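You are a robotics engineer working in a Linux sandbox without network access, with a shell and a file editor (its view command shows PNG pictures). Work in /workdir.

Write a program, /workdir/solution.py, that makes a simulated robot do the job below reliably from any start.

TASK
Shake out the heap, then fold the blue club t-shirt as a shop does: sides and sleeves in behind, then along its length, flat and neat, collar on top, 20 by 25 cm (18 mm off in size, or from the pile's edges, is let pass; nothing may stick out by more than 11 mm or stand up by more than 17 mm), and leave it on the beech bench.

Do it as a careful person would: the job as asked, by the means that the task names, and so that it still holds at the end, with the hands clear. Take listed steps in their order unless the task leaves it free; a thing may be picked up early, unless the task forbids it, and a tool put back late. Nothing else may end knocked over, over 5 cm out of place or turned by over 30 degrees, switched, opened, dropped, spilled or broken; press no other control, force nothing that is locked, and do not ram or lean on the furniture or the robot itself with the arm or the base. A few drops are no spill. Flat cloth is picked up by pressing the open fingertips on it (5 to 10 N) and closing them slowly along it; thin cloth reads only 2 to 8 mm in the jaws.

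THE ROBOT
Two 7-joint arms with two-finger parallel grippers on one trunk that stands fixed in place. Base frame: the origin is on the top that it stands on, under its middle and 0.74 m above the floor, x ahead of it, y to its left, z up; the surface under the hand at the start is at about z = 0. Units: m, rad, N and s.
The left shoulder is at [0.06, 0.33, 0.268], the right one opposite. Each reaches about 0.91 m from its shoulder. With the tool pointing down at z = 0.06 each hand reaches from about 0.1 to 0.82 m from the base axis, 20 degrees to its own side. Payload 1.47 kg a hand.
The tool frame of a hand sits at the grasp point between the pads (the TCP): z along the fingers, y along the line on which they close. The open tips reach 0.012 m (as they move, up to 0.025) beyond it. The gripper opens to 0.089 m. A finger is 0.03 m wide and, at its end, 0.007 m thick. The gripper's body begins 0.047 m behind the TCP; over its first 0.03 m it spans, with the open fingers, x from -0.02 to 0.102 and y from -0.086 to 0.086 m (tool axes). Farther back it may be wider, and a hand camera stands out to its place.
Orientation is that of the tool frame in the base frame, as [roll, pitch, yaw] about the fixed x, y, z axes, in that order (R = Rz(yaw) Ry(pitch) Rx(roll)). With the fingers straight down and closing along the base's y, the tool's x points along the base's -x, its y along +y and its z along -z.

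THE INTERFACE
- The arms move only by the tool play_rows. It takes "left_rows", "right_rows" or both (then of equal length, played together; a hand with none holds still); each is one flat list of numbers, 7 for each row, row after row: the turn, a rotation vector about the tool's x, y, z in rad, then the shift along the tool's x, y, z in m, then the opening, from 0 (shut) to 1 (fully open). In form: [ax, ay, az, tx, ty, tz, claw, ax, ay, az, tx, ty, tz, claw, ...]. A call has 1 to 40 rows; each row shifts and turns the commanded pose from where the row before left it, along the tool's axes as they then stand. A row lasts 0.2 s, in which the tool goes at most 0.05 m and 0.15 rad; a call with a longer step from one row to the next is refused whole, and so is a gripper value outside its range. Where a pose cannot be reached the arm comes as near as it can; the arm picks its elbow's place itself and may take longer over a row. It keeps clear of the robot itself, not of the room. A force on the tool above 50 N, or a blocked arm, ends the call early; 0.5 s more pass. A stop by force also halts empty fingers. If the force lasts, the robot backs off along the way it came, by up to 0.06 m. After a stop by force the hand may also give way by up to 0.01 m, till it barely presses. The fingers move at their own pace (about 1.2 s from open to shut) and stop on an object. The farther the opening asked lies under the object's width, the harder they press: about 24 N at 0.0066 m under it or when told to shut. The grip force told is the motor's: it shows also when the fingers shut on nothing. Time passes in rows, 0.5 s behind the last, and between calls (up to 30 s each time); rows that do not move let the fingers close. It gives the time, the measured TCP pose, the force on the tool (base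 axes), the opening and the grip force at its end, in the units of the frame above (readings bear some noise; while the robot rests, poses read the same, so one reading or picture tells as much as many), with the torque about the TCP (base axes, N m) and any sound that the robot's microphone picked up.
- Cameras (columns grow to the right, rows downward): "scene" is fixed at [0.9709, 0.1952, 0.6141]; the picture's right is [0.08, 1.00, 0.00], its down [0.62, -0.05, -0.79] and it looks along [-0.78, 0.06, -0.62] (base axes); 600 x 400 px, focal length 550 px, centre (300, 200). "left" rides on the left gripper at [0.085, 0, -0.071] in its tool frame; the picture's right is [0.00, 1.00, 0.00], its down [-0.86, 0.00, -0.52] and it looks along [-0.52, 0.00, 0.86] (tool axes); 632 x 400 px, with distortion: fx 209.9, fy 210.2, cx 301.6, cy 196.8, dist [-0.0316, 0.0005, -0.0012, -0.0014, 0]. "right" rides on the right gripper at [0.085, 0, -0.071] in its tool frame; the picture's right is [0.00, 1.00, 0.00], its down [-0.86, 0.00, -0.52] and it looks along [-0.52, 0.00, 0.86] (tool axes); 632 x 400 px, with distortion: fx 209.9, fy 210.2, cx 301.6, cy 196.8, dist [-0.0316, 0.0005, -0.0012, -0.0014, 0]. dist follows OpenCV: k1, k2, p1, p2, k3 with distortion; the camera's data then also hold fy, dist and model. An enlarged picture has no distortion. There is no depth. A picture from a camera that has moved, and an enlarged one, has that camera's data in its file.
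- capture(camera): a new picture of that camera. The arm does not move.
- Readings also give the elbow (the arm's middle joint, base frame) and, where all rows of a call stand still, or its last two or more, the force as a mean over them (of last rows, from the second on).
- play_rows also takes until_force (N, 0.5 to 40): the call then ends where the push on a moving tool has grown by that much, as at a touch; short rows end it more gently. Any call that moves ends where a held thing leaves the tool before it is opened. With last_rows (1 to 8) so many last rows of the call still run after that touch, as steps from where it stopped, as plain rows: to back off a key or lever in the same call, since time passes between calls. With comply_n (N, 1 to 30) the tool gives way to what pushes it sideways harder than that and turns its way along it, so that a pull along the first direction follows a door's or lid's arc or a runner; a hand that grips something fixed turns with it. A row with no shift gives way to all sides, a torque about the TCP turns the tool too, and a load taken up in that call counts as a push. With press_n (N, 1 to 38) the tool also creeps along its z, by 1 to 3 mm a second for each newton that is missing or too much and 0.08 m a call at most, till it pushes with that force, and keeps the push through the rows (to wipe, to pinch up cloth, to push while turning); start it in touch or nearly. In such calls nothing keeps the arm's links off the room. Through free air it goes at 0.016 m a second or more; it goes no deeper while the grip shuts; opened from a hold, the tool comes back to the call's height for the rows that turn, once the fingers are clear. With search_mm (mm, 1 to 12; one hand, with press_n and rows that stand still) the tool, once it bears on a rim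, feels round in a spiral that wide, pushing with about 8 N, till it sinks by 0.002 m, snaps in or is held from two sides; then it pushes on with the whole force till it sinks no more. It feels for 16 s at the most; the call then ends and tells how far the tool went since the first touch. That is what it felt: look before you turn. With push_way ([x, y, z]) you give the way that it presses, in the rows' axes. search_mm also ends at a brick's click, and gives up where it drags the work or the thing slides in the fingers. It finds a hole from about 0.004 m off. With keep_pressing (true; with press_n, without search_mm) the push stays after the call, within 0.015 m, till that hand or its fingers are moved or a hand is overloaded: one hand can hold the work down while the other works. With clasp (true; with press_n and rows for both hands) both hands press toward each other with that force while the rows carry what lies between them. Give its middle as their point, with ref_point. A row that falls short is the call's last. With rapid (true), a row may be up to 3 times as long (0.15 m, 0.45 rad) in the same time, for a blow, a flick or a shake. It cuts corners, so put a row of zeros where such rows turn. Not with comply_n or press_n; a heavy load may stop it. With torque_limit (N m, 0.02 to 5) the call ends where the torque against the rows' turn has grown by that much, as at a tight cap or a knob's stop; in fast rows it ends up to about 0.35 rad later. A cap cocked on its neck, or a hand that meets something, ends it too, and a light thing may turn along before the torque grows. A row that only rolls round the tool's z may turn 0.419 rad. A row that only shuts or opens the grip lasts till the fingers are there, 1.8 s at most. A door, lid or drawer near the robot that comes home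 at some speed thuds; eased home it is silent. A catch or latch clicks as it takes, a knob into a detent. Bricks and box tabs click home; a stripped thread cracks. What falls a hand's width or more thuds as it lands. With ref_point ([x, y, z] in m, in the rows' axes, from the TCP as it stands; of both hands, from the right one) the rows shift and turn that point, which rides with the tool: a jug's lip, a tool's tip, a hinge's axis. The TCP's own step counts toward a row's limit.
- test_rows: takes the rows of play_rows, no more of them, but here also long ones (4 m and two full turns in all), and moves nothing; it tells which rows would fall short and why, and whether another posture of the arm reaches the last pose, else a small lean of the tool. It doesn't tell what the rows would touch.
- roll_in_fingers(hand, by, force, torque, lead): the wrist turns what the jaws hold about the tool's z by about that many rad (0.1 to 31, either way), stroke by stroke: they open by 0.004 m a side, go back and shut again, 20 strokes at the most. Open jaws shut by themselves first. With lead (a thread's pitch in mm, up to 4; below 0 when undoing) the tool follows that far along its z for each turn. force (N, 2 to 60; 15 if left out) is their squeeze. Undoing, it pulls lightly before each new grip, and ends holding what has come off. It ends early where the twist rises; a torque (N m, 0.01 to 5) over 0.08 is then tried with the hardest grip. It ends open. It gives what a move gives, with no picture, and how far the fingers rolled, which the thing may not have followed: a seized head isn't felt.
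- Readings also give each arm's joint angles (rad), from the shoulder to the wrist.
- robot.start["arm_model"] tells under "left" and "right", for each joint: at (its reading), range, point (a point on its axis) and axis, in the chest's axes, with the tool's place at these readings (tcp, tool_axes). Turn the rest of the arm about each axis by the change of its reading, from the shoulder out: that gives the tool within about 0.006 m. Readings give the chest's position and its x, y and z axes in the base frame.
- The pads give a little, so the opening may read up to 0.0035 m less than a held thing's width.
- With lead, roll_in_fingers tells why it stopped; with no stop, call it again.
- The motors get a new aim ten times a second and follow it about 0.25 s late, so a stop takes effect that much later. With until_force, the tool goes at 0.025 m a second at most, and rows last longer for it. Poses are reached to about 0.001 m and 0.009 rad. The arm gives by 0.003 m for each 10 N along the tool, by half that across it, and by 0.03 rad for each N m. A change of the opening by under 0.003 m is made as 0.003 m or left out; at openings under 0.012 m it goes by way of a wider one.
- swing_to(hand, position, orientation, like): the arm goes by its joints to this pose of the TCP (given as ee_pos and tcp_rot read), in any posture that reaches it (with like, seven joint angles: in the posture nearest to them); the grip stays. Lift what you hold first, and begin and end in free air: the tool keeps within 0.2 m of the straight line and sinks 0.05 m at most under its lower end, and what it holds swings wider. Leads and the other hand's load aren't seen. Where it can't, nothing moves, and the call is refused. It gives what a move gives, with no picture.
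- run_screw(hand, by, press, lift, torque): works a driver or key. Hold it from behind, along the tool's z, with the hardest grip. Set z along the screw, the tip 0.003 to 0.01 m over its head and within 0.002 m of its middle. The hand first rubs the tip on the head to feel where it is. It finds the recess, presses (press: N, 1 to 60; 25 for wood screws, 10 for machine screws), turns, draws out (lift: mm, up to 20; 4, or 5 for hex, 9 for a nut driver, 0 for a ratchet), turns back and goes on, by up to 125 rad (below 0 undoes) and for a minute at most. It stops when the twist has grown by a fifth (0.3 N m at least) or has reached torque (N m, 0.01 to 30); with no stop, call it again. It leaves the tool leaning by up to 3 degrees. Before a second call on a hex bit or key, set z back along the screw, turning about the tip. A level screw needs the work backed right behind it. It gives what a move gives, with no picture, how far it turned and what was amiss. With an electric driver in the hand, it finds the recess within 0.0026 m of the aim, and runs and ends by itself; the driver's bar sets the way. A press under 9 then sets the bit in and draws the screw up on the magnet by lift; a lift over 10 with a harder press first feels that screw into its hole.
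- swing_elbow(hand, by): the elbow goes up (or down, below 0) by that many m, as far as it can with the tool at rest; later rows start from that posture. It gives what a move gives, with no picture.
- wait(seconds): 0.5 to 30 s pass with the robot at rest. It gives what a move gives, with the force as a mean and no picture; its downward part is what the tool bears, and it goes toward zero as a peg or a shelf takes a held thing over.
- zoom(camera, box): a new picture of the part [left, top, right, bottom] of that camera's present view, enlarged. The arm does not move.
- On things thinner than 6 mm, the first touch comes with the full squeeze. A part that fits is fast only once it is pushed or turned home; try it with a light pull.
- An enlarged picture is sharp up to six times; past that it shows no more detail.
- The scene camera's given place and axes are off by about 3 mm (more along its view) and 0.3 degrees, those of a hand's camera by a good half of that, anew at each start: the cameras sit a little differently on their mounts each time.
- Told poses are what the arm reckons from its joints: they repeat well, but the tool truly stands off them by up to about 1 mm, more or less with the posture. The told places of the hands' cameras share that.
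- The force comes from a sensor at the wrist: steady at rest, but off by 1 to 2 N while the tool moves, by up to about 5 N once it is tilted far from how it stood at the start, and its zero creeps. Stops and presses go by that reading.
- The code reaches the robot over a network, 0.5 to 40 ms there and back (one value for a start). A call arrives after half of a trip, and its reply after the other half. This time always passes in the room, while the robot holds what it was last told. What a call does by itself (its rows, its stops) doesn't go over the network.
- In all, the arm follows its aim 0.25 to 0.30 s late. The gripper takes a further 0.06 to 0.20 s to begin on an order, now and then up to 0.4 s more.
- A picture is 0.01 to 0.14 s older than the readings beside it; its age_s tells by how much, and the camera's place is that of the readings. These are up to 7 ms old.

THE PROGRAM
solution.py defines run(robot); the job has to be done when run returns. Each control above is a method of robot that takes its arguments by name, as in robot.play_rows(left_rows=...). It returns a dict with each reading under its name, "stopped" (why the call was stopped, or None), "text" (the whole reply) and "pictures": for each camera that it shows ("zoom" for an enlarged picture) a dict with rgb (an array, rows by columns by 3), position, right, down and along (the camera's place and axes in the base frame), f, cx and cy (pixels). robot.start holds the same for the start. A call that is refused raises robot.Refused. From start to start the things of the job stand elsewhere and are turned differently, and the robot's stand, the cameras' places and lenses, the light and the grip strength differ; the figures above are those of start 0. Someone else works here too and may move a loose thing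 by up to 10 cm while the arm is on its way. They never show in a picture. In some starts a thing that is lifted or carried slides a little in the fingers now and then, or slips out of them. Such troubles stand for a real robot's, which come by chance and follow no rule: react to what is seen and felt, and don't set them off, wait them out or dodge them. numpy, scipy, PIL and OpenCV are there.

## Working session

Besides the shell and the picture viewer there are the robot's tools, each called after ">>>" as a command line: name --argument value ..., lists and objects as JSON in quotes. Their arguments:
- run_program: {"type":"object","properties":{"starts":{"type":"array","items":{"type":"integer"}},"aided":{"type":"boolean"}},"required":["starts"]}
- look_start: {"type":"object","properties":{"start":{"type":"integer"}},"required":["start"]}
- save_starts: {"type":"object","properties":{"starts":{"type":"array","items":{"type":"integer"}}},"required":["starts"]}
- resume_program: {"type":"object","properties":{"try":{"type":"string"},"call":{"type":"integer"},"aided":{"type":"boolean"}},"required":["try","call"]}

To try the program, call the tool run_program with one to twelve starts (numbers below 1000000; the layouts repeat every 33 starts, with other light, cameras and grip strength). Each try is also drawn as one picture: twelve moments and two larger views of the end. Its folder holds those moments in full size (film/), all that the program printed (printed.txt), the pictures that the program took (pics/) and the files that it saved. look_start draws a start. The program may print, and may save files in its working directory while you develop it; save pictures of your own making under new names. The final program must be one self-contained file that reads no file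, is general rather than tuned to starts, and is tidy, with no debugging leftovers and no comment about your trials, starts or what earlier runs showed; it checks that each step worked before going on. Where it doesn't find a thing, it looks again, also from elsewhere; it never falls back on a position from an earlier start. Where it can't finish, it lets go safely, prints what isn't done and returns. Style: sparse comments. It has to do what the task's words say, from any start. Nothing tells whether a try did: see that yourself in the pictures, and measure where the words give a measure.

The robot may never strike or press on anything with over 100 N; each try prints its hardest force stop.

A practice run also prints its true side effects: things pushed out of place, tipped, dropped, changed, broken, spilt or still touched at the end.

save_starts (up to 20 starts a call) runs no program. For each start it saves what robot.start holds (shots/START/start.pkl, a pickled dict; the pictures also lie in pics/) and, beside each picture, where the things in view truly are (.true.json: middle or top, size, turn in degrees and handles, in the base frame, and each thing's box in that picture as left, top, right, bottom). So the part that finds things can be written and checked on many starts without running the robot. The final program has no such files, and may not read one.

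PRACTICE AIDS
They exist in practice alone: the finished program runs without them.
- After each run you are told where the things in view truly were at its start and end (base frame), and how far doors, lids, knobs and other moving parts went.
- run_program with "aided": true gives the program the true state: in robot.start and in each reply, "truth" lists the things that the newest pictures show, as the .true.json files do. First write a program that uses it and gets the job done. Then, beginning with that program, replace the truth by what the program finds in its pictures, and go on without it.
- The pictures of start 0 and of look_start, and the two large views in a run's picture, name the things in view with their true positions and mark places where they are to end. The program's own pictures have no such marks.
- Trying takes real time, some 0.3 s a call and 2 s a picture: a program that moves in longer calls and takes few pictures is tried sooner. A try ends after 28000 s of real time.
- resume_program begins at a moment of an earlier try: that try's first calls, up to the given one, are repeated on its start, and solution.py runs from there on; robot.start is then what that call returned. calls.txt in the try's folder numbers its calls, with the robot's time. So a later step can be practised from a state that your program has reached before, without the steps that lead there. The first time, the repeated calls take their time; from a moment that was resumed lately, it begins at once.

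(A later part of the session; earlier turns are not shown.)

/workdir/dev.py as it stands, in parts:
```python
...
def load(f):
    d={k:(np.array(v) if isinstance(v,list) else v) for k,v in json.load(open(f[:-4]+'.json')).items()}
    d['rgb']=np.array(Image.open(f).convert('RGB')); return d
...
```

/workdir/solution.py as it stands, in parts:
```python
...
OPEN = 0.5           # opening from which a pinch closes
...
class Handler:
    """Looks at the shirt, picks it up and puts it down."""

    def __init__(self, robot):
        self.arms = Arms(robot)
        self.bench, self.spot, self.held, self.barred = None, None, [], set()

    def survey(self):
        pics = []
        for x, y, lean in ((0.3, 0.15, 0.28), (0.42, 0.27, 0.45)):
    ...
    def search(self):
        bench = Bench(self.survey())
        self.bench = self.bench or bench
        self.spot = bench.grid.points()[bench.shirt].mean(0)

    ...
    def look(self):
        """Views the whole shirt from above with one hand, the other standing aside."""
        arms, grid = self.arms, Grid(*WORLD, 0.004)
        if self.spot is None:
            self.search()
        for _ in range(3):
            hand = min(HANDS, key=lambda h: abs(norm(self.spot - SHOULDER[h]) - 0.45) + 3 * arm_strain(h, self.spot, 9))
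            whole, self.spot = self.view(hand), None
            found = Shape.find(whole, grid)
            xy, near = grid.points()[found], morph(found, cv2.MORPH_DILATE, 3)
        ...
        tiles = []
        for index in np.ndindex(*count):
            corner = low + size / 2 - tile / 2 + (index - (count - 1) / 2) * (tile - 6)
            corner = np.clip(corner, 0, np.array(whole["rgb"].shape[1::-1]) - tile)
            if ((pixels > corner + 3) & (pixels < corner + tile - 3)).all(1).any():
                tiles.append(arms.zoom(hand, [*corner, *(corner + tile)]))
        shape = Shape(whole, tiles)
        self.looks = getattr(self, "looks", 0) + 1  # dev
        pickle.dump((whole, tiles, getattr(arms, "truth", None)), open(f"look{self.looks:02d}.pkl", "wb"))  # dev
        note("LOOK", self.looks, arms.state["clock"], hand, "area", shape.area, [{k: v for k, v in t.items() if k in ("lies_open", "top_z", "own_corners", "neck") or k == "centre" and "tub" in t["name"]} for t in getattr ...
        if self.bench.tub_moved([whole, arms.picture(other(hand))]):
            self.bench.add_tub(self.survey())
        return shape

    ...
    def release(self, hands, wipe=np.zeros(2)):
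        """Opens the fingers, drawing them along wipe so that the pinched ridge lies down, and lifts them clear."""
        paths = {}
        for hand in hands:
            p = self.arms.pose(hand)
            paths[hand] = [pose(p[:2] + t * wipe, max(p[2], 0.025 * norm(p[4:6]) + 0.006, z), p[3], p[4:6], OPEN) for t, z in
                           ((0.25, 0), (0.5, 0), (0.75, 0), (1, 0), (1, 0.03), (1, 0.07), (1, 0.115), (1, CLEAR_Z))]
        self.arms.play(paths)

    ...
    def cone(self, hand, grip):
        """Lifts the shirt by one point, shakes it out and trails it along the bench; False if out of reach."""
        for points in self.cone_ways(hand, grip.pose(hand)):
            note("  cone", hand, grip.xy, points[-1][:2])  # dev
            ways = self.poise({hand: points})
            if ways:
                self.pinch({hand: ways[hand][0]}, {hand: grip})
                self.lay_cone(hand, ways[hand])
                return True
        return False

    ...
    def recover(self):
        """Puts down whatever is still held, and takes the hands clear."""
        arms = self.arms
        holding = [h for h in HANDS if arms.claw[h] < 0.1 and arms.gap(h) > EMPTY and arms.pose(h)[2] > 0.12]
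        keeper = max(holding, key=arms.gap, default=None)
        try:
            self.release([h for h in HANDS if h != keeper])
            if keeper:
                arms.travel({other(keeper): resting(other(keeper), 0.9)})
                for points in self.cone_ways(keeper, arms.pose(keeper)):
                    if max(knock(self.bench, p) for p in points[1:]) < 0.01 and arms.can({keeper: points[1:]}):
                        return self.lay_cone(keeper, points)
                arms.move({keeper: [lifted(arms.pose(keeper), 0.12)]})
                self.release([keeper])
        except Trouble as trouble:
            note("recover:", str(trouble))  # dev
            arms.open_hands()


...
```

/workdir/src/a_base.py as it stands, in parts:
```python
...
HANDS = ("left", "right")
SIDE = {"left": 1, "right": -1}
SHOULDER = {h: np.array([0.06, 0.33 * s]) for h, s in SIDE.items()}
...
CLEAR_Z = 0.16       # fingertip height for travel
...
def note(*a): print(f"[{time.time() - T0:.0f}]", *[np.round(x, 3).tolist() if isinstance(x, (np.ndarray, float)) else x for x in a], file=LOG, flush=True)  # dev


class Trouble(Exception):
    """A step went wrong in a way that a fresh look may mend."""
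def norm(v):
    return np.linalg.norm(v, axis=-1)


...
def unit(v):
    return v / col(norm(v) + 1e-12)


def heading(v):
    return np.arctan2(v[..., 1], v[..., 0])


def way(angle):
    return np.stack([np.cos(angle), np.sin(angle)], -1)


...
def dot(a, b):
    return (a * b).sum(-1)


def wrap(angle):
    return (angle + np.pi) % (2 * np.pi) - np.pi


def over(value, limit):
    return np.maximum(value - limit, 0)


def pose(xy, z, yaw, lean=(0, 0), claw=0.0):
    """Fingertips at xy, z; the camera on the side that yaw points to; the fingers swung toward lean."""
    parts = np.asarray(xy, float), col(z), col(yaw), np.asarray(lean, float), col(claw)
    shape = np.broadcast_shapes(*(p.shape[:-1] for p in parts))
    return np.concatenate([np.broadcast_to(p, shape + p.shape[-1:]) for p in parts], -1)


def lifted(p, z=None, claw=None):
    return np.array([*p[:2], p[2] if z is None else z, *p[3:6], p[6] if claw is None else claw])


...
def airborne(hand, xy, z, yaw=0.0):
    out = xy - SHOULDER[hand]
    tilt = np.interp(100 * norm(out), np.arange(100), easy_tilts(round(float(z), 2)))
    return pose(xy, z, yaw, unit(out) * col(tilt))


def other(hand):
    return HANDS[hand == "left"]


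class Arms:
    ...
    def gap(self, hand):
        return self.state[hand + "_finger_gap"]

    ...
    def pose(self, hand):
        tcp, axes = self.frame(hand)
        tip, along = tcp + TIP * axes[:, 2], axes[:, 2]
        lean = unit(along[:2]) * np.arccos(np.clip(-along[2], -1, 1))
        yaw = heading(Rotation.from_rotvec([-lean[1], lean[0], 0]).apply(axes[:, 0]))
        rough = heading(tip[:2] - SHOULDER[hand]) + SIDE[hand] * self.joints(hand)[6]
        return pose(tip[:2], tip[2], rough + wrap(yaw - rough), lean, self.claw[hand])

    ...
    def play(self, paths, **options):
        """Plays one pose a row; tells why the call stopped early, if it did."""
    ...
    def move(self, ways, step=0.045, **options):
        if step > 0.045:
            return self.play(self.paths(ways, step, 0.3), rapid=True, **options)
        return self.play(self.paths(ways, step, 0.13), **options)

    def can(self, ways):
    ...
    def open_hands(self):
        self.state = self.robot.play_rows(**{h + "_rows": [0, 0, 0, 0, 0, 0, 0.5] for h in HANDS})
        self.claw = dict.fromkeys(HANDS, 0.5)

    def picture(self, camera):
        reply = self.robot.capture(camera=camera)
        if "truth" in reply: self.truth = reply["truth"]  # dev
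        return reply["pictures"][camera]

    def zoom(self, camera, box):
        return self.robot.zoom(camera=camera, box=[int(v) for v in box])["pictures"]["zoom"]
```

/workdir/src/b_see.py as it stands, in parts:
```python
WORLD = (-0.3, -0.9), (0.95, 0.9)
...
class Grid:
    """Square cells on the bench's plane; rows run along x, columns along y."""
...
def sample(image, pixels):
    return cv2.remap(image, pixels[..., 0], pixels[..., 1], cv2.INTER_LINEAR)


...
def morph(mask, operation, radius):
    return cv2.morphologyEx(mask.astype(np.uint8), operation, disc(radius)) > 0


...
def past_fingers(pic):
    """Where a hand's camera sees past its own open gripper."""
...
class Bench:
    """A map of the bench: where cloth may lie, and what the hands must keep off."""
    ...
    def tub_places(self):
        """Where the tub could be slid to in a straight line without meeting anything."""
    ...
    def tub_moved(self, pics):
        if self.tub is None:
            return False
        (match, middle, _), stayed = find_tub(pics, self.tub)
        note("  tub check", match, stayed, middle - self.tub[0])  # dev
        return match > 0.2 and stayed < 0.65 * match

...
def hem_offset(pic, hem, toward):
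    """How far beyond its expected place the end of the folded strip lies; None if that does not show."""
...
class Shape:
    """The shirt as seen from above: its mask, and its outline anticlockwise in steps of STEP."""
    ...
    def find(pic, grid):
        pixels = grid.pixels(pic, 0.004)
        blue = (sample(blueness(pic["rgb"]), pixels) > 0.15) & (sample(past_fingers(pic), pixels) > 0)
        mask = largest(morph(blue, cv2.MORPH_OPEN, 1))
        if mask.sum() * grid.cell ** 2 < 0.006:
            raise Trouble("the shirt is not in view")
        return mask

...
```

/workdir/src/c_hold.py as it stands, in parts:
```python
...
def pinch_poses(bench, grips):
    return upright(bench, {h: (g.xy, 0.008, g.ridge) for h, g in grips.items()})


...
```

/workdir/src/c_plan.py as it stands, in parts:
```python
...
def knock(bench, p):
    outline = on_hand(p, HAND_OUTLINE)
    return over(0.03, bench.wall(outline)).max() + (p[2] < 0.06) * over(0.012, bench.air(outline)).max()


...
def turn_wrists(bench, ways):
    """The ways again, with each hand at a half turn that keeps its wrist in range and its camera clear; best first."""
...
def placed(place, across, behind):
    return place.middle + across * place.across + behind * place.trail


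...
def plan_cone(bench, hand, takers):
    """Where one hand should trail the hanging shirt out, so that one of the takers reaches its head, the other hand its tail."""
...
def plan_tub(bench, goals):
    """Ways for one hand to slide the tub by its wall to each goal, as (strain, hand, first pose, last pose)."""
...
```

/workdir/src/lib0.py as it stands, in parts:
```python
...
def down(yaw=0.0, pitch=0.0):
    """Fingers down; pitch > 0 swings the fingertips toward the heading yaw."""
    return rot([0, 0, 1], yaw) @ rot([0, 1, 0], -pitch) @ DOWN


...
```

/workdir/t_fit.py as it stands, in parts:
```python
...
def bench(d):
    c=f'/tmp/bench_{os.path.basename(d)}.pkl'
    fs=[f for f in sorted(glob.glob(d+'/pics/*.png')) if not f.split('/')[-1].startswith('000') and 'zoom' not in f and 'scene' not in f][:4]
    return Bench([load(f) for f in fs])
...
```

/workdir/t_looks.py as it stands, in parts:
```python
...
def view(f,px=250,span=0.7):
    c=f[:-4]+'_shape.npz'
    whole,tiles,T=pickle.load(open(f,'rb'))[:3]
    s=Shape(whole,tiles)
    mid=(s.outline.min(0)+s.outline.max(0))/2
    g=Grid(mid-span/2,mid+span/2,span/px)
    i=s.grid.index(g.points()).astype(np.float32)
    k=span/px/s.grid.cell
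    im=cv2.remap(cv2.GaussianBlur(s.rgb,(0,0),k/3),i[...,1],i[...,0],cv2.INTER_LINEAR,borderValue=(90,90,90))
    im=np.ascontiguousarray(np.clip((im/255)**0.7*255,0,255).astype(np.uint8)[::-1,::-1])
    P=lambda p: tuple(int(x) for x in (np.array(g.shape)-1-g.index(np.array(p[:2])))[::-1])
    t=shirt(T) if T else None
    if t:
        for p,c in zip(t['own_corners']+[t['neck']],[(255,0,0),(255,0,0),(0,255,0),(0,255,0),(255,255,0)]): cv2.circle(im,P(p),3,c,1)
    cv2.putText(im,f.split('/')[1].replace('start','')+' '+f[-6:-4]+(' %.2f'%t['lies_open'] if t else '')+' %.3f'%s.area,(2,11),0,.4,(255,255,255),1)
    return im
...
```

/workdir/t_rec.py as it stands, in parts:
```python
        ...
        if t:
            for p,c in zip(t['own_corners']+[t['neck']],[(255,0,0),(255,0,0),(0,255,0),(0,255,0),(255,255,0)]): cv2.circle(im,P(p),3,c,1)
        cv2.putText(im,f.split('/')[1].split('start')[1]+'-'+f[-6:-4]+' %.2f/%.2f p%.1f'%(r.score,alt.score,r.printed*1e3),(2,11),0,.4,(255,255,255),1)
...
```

View /workdir/pics/m.png

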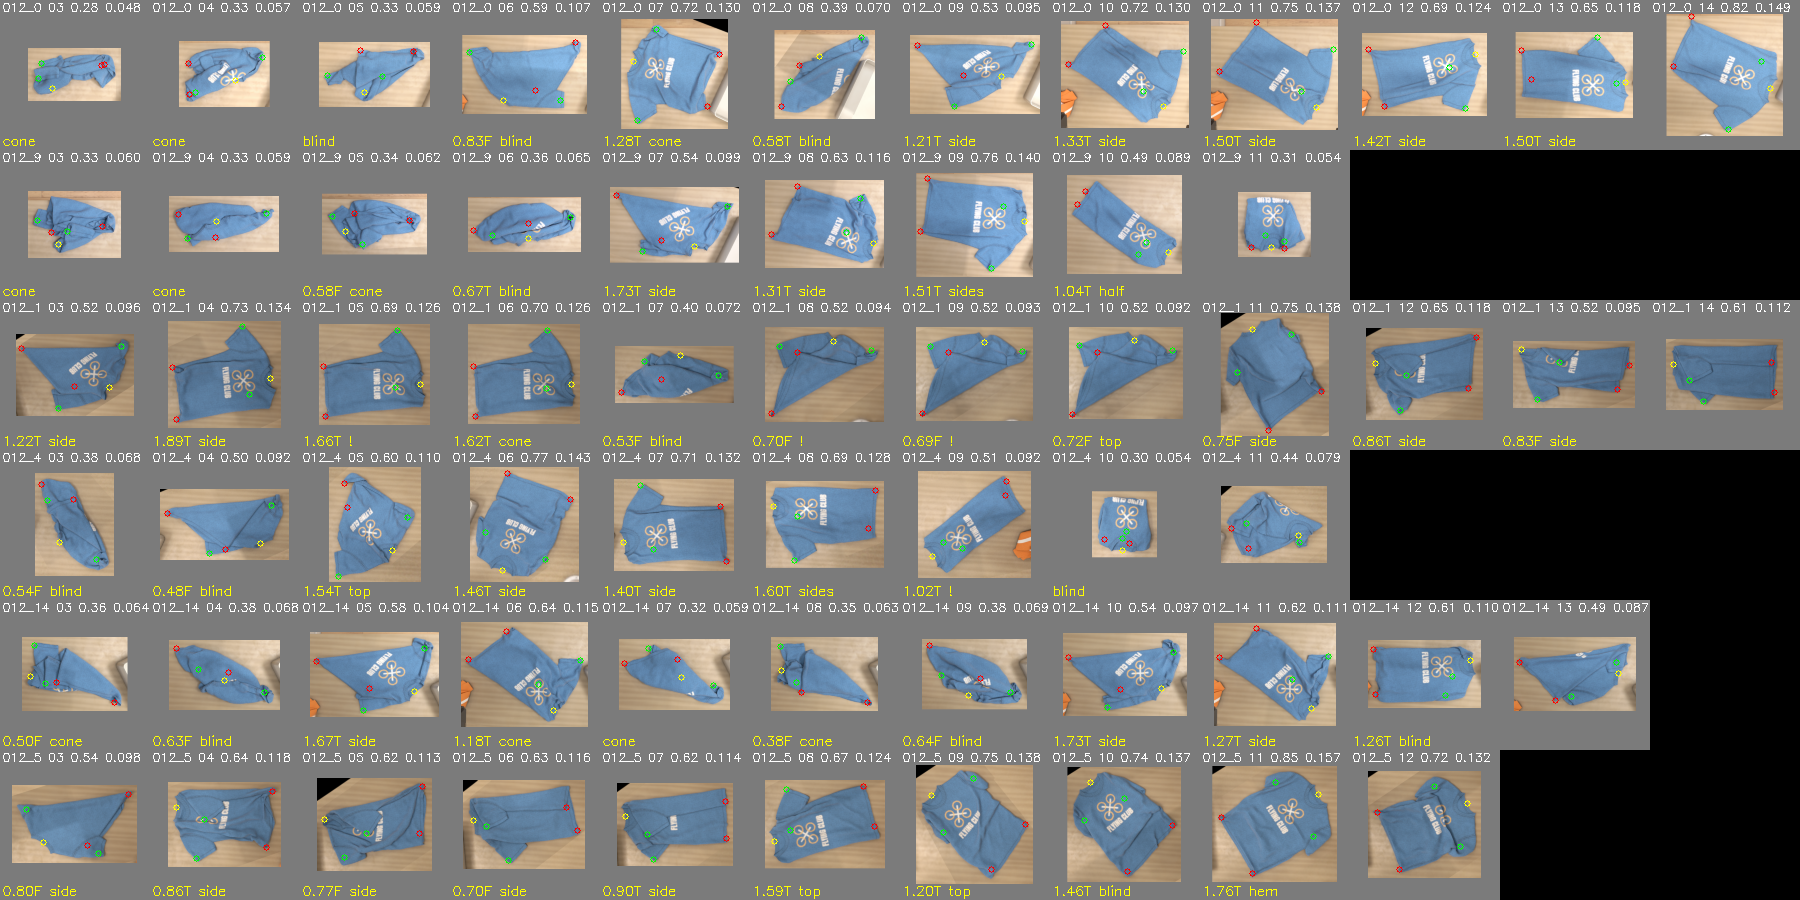

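```bash
cd /workdir && cat > src/d_ops.py <<'EOF'


PRESS = 7
EMPTY = 0.0007       # jaws narrower than this hold nothing
SURVEYS = (((0.3, 0.15), (0.28, 0)), ((0.42, 0.27), (0.45, 0))), (((0.32, 0.2), (0, 0)), ((0.36, 0.42), (0.3, 0.3)))


def resting(hand, turn=0.25):
    return pose(SHOULDER[hand] + 0.36 * way(turn * SIDE[hand]), 0.33, turn * SIDE[hand], claw=1)


def hovers(poses):
    """Poses in free air over those given, drawn apart if they are close."""
    line = poses["left"][:2] - poses["right"][:2] if len(poses) == 2 else np.zeros(2)
    found = {}
    for hand, p in poses.items():
        xy, z = p[:2] + SIDE[hand] * unit(line) * over(0.34, norm(line)) / 2, max(p[2], CLEAR_Z)
        out = unit(xy - SHOULDER[hand])
        found[hand] = pose(xy, z, p[3], p[4:6] + out * dot(airborne(hand, xy, z)[4:6] - p[4:6], out), p[6])
    return found


def part(ways, index):
    return {h: w[index] for h, w in ways.items()}


class Handler:
    """Looks at the shirt, picks it up and puts it down."""

    def __init__(self, robot):
        self.arms = Arms(robot)
        self.bench, self.spot, self.held, self.barred = None, None, [], set()

    def survey(self):
        """Maps the bench and finds the shirt on it, from further places if need be."""
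        pics = []
        for views in SURVEYS:
            for xy, lean in views:
                self.arms.travel({h: pose(np.multiply(xy, (1, s)), 0.48, 0, np.multiply(lean, (1, s)), 1) for h, s in SIDE.items()})
                pics += [self.arms.picture(h) for h in HANDS]
            try:
                self.bench = Bench(pics, self.bench)
            except Trouble:
                continue
            self.spot = self.bench.grid.points()[self.bench.shirt].mean(0)
            return
        raise Stuck("the shirt is not to be seen on the bench")

    def view(self, hand):
        out = self.spot - SHOULDER[hand]
        xy = SHOULDER[hand] + unit(out) * np.clip(norm(out) - 0.03, 0.34, 0.52)
        if norm(xy) < 0.24:
            xy = np.array([np.sqrt(0.24 ** 2 - xy[1] ** 2), xy[1]])
        sight = self.spot - xy - 0.06 * unit(out)
        lean = 0.3 * unit(out) + unit(sight) * np.arctan2(norm(sight), 0.63)
        self.go({other(hand): resting(other(hand)), hand: pose(xy, 0.51, heading(out), lean, 1)})
        return self.arms.picture(hand)

    def go(self, goals):
        travel = self.arms.travel
        return travel(goals) or travel({h: resting(h) for h in HANDS}) and travel(goals)

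    def look(self):
        """Views the whole shirt from above with one hand, the other standing aside."""
        arms, grid = self.arms, Grid(*WORLD, 0.004)
        if self.spot is None:
            self.survey()
        for _ in range(3):
            hand = min(HANDS, key=lambda h: abs(norm(self.spot - SHOULDER[h]) - 0.47))
            whole, self.spot = self.view(hand), None
            found = Shape.find(whole, grid)
            xy, near = grid.points()[found], morph(found, cv2.MORPH_DILATE, 3)
            self.spot = (xy.min(0) + xy.max(0)) / 2
            cut = near & (sample(past_fingers(whole), grid.pixels(whole)) == 0)
            if cut.sum() < 8:
                break
            note("  cut off", cut.sum())  # dev
            self.spot += 0.05 * unit(grid.points()[cut].mean(0) - self.spot)
        pixels = grid.pixels(whole)[near]
        low, size, tile = pixels.min(0), np.ptp(pixels, axis=0), np.array([142, 90])
        count = np.ceil((size - 6) / (tile - 6)).astype(int)
        tiles = []
        for index in np.ndindex(*count):
            corner = low + size / 2 - tile / 2 + (index - (count - 1) / 2) * (tile - 6)
            corner = np.clip(corner, 0, np.array(whole["rgb"].shape[1::-1]) - tile)
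            if ((pixels > corner + 3) & (pixels < corner + tile - 3)).all(1).any():
                tiles.append(arms.zoom(hand, [*corner, *(corner + tile)]))
        shape = Shape(whole, tiles)
        self.looks = getattr(self, "looks", 0) + 1  # dev
        pickle.dump((whole, tiles, getattr(arms, "truth", None)), open(f"look{self.looks:02d}.pkl", "wb"))  # dev
        note("LOOK", self.looks, arms.state["clock"], hand, "area", shape.area, [{k: v for k, v in t.items() if k in ("lies_open", "top_z", "own_corners", "neck") or k == "centre" and "tub" in t["name"]} for t in getattr(arms, "truth", [])])  # dev
        if self.bench.tub_moved([whole, arms.picture(other(hand))]):
            self.survey()
        return shape

    def poise(self, ways):
        """Takes the hands over their first poses; gives the ways as the arms can go them from there, or None."""
        for turned in turn_wrists(self.bench, ways)[:2]:
            goals = {h: resting(h, 0.9) for h in HANDS if h not in turned} | hovers(part(turned, 0))
            key = np.round([*goals.values(), *part(turned, -1).values()], 2).tobytes()
            if key not in self.barred and self.go(goals) and self.arms.can({h: [lifted(w[0], w[0][2] + 0.04), *w] for h, w in turned.items()}):
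                return turned
            self.barred.add(key)

    def pinch(self, poses, grips):
        arms = self.arms
        arms.move({h: [lifted(p, p[2] + 0.04), p] for h, p in poses.items()})
        count = 1 + int(max(norm(g.shift) for g in grips.values()) / 0.0072)
        paths = {}
        for hand, grip in grips.items():
            p = arms.pose(hand)
            paths[hand] = [p] * 4 + [pose(p[:2] + t * grip.shift, p[2], p[3], p[4:6], (1 - t) * p[6])
                                     for t in np.linspace(0, 1, count + 1)[1:]]
        arms.play(paths, press_n=PRESS)
        self.check_hold(grips)

    def check_hold(self, hands):
        if min(self.arms.gap(h) for h in hands) < EMPTY:
            raise Trouble("the fingers are empty")

    def release(self, hands, wipe=np.zeros(2), claw=OPEN):
        """Opens the fingers, drawing them along wipe so that the pinched ridge lies down, and lifts them clear."""
        ways = {}
        for hand in hands:
            p = self.arms.pose(hand)
            z = max(p[2], 0.025 * norm(p[4:6]) + 0.006)
            ways[hand] = [pose(p[:2] + t * wipe, z, p[3], p[4:6], claw) for t in ((0.1, 0.3, 0.65, 1) if wipe.any() else (0,))]
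            ways[hand] += [lifted(ways[hand][-1], z + rise, max(claw, OPEN)) for rise in (0.02, 0.06)]
        clear = hovers(part(ways, -1))
        self.arms.move({h: w + [clear[h]] for h, w in ways.items()})

    def shake(self, ways, count):
        paths = self.arms.paths(ways, 0.08, 0.3)
        for path in paths.values():
            top = path[-1]
            low = lifted(top, top[2] - 0.09)
            path += [top] + [low, low, top, top] * count
        self.arms.play(paths, rapid=True)

    @staticmethod
    def cone_way(hand, start, place):
        yaw = heading(place.trail) + np.pi * round((start[3] - heading(place.trail)) / np.pi)
        shaken = placed(place, 0, 0.35)
        toward = shaken - start[:2]
        points = [start, airborne(hand, start[:2] + unit(toward) * min(0.1, norm(toward)), max(start[2], 0.25), start[3]),
                  airborne(hand, shaken, CONE + 0.04, yaw)]
        return points + [airborne(hand, placed(place, 0, behind), z, yaw) for behind, z in CONE_PATH]

    def lay_cone(self, hand, points):
        self.shake({hand: points[1:3]}, 2)
        self.check_hold([hand])
        self.arms.move({hand: points[3:]}, 0.06)
        self.release([hand])
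        self.spot, self.held = (points[3][:2] + points[-1][:2]) / 2, [points[-1][:2]]

    def cone(self, hold, place):
        """Lifts the shirt by one point, shakes it out and trails it along the bench; False if out of reach."""
        (hand, start), = pinch_poses(self.bench, hold.grips)[0].items()
        ways = self.poise({hand: self.cone_way(hand, start, place)})
        if ways:
            self.pinch(part(ways, 0), hold.grips)
            self.lay_cone(hand, ways[hand])
        return bool(ways)

    @staticmethod
    def carry_ways(hold, place, starts, width):
        """The hands' ways from their pinches: up, over to where the cloth is shaken, and down along the hold's path."""
        top, turn = hold.path[0][1], wrap(heading(place.across) - heading(hold.line))
        middle, shaken = (starts["left"][:2] + starts["right"][:2]) / 2, placed(place, 0, top / 2)
        steps = [(middle + share * (shaken - middle), z, share) for share, z in ((0.05, top / 2), (0.45, top + 0.02), (1, top + 0.04))]
        steps += [(placed(place, 0, behind), z, 1) for behind, z in hold.path]
        ways = {h: [p] for h, p in starts.items()}
        for (centre, z, share), hand in itertools.product(steps, HANDS):
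            xy = centre + SIDE[hand] * width / 2 * way(heading(hold.line) + turn * share)
            p = airborne(hand, xy, z, starts[hand][3] + turn * share)
            ways[hand].append(lifted(p, max(z, 0.005 + 0.025 * norm(p[4:6]))))
        return ways

    def carry(self, hold, place):
        """Lifts the shirt by two points, shakes it out and lays it down at the place; False if out of reach."""
        arms, starts = self.arms, pinch_poses(self.bench, hold.grips)[0]
        reached = self.poise(self.carry_ways(hold, place, starts, hold.span))
        if not reached:
            return False

        def spanning(width):
            ways = self.carry_ways(hold, place, starts, width)
            return {h: [np.r_[p[:3], q[3], p[4:]] for p, q in zip(ways[h], reached[h])] for h in HANDS}

        self.pinch(part(reached, 0), hold.grips)
        width = min(hold.span, norm(hold.line)) - 0.015 if hold.taut else hold.span
        arms.move(part(spanning(width), slice(1, 4)), 0.08 if hold.taut else 0.045)
        if hold.taut:
            apart = place.across * (hold.span + 0.07 - width) / 2
            arms.move({h: [arms.pose(h) + np.r_[SIDE[h] * apart, np.zeros(5)]] for h in HANDS}, 0.005, until_force=2.5)
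            width = norm(arms.pose("left")[:2] - arms.pose("right")[:2]) - 0.016
            note("  taut", hold.span, norm(hold.line), width + 0.016)  # dev
        ways = spanning(width)
        self.shake(part(ways, slice(3, 4)), hold.shakes)
        self.check_hold(HANDS)
        arms.picture("scene")  # dev
        arms.move({h: [w[4], *w[4:]] for h, w in ways.items()}, 0.045 if hold.taut else 0.035)
        if not hold.taut: [arms.picture(c) for c in ("scene", "left", "right")]  # dev
        self.release(HANDS, -hold.wipe * place.trail)
        self.spot, self.held = placed(place, 0, hold.path[0][1] / 2), [w[-1][:2] for w in ways.values()]
        return True

    def flip(self, fold, plan):
        """Carries an edge over its fold; False if out of reach."""
        arms, ways = self.arms, self.poise(plan.ways)
        if not ways:
            return False
        self.pinch(part(ways, 0), plan.grips)
        [arms.picture(c) for c in ("left", "right")]  # dev
        ways = {h: [lifted(p, claw=0) for p in w[1:]] for h, w in ways.items()}
        if fold.hem is not None:
            arms.move(part(ways, slice(3)), 0.025)
            self.check_hold(HANDS)
            arms.picture("scene")  # dev
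            offsets = [d for d in (hem_offset(arms.picture(h), fold.hem, fold.toward) for h in HANDS) if d is not None]
            shift = np.r_[np.mean(offsets or [0]) * fold.toward, np.zeros(5)]
            ways = {h: [p + shift for p in w[3:]] for h, w in ways.items()}
        arms.move(ways, 0.025)
        self.check_hold(HANDS)
        [arms.picture(c) for c in ("scene", "left", "right")]  # dev
        self.release(HANDS, fold.wipe * fold.toward, V["loose"])
        self.spot, self.held = self.spot + 0.1 * fold.toward, []
        return True

    def slide_tub(self, worth):
        """Slides the tub by its wall to the free place that is worth most, and maps the bench anew."""
        arms, goals = self.arms, self.bench.tub_places()
        if not len(goals):
            return
        plans = []
        for cost, hand, first, last in plan_tub(self.bench, goals):
            cost = cost - worth(goals)
            plans.append((cost.min(), hand, [lifted(first, claw=0.6), last[cost.argmin()]]))
        for cost, hand, points in sorted(plans, key=lambda plan: plan[0])[:5]:
            note("  slide", cost, hand, *points)  # dev
            ways = self.poise({hand: points})
            if not ways:
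                continue
            first, last = ways[hand]
            if not self.bench.tub_moved([arms.picture(h) for h in HANDS]) and not arms.move({hand: [lifted(first, 0.11)]}):
                if not arms.move({hand: [first]}, 0.01, until_force=5):
                    arms.play({hand: [lifted(first, claw=0)]})
                    self.check_hold([hand])
                    arms.move({hand: [last]}, 0.025)
                self.release([hand], claw=0.6)
            break
        self.survey()

    def recover(self):
        """Puts down whatever is still held, and takes the hands clear."""
        arms = self.arms
        holding = [h for h in HANDS if arms.claw[h] < 0.1 and arms.gap(h) > EMPTY and arms.pose(h)[2] > 0.12]
        keeper = max(holding, key=arms.gap, default=None)
        try:
            self.release([h for h in HANDS if h != keeper])
            if keeper:
                arms.travel({other(keeper): resting(other(keeper), 0.9)})
                for place in plan_cone(self.bench, keeper, HANDS):
                    points = self.cone_way(keeper, arms.pose(keeper), place)
                    if max(knock(self.bench, p) for p in points[1:]) < 0.01 and arms.can({keeper: points[1:]}):
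                        return self.lay_cone(keeper, points)
                arms.move({keeper: [airborne(keeper, WORK_SPOT, z, arms.pose(keeper)[3]) for z in (0.45, 0.12)]})
                self.release([keeper])
        except (Trouble, arms.robot.Refused) as trouble:
            note("recover:", str(trouble))  # dev
            arms.open_hands()
EOF
grep -h "LOOK" runs/012_start*/log.txt | head -0; for d in runs/012_start*; do echo -n "$d: "; grep "LOOK" $d/log.txt | python3 -c "
import sys,re
last=None
for l in sys.stdin:
    m=re.search(r\"'centre': (\[.*?\])\",l); n=re.search(r'LOOK (\d+) ([\d.]+)',l)
    if m and m.group(1)!=last: print(n.group(1),n.group(2),m.group(1),end='; '); last=m.group(1)
print()"; done
```

```text
runs/012_start0: 1 13.6 [0.375, -0.159, 0.043]; 
runs/012_start1: 3 81.9 [0.368, 0.315, 0.043]; 
runs/012_start12: 1 13.9 [0.324, -0.165, 0.043]; 
runs/012_start13: 1 13.6 [0.297, -0.211, 0.043]; 
runs/012_start14: 1 14.2 [0.352, -0.127, 0.043]; 
runs/012_start2: 2 44.0 [0.218, -0.512, 0.043]; 
runs/012_start3: 2 43.5 [0.314, -0.495, 0.043]; 
runs/012_start4: 2 43.7 [0.368, 0.285, 0.043]; 
runs/012_start5: 3 80.1 [0.324, 0.354, 0.043]; 
runs/012_start6: 2 43.5 [0.285, -0.554, 0.043]; 
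runs/012_start7: 4 105.0 [0.454, 0.258, 0.043]; 
runs/012_start9: 1 13.4 [0.331, -0.162, 0.043]; 
```

```bash
cd /workdir && python3 - <<'EOF'
import json,glob
for s in (0,1,2,3,4,5,6,7,9,12,13,14):
    seen={}
    for f in glob.glob(f'shots/{s}/pics/*.true.json'):
        d=json.load(open(f))
        for t in (d if isinstance(d,list) else d.get('things',d)):
            if 'tub' in t['name']: seen=t
    print(s,{k:v for k,v in seen.items() if k in('centre','size','turn','yaw_deg','yaw')})
print(seen)
EOF
grep -h "TUB" runs/012_start*/log.txt
```

```text
0 {'centre': [0.375, -0.159, 0.043], 'size': [0.3, 0.23, 0.085], 'yaw': -25.0}
1 {'centre': [0.368, 0.315, 0.043], 'size': [0.3, 0.23, 0.085], 'yaw': -163.0}
2 {}
3 {}
4 {'centre': [0.368, 0.285, 0.043], 'size': [0.3, 0.23, 0.085], 'yaw': 155.0}
5 {}
6 {}
7 {'centre': [0.454, 0.258, 0.043], 'size': [0.3, 0.23, 0.085], 'yaw': -174.0}
9 {'centre': [0.331, -0.162, 0.043], 'size': [0.3, 0.23, 0.085], 'yaw': -26.0}
12 {'centre': [0.324, -0.165, 0.043], 'size': [0.3, 0.23, 0.085], 'yaw': -1.0}
13 {'centre': [0.297, -0.211, 0.043], 'size': [0.3, 0.23, 0.085], 'yaw': 8.0}
14 {'centre': [0.352, -0.127, 0.043], 'size': [0.3, 0.23, 0.085], 'yaw': 27.0}
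{'name': 'shirt tub', 'centre': [0.352, -0.127, 0.043], 'size': [0.3, 0.23, 0.085], 'yaw': 27.0, 'tilt': 0, 'foot_top_z': [0.0, 0.085], 'box': [-54, 0, 97, 225]}
[24] TUB 0.52168155 [0.372, -0.16] 154.0
[25] TUB 0.41506702 [0.368, 0.316] 16.0
[24] TUB 0.5572165 [0.328, -0.168] 0.0
[23] TUB 0.41987067 [0.3, -0.212] 8.0
[24] TUB 0.6494391 [0.352, -0.132] 28.0
[28] TUB 0.463318 [0.228, -0.5] 64.0
[1936] TUB 0.45375243 [0.224, -0.504] 64.0
[1964] TUB 0.45655584 [0.224, -0.504] 64.0
[1995] TUB 0.45815387 [0.224, -0.504] 64.0
[2030] TUB 0.45609462 [0.228, -0.5] 64.0
[2067] TUB 0.45471904 [0.224, -0.504] 64.0
[2101] TUB 0.45642167 [0.224, -0.504] 64.0
[2137] TUB 0.45745915 [0.224, -0.504] 64.0
[2169] TUB 0.45594826 [0.228, -0.504] 64.0
[2210] TUB 0.45510262 [0.224, -0.504] 64.0
[2248] TUB 0.45316935 [0.228, -0.5] 64.0
[2288] TUB 0.45734817 [0.224, -0.504] 64.0
[2323] TUB 0.45649642 [0.224, -0.504] 64.0
[2355] TUB 0.45975882 [0.224, -0.504] 64.0
[2384] TUB 0.4546144 [0.224, -0.504] 64.0
[2421] TUB 0.45310596 [0.228, -0.5] 64.0
[2452] TUB 0.4604724 [0.224, -0.504] 64.0
[2490] TUB 0.45228326 [0.228, -0.504] 64.0
[2526] TUB 0.45260352 [0.228, -0.504] 64.0
[2560] TUB 0.46083945 [0.224, -0.504] 64.0
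[2594] TUB 0.45677683 [0.224, -0.504] 64.0
[2625] TUB 0.45043492 [0.228, -0.504] 64.0
[2663] TUB 0.45818907 [0.228, -0.504] 64.0
[2698] TUB 0.45495805 [0.224, -0.504] 64.0
[2735] TUB 0.4470696 [0.228, -0.5] 64.0
[2769] TUB 0.45561278 [0.224, -0.504] 64.0
[25] TUB 0.34672624 [0.32, -0.488] 40.0
[25] TUB 0.5842045 [0.368, 0.284] 156.0
[25] TUB 0.3774964 [0.324, 0.352] 4.0
[25] TUB 0.28266966 [0.288, -0.548] 50.0
[24] TUB 0.54842293 [0.456, 0.256] 6.0
[55] TUB 0.54986525 [0.456, 0.256] 6.0
[26] TUB 0.6085235 [0.332, -0.168] 154.0
```

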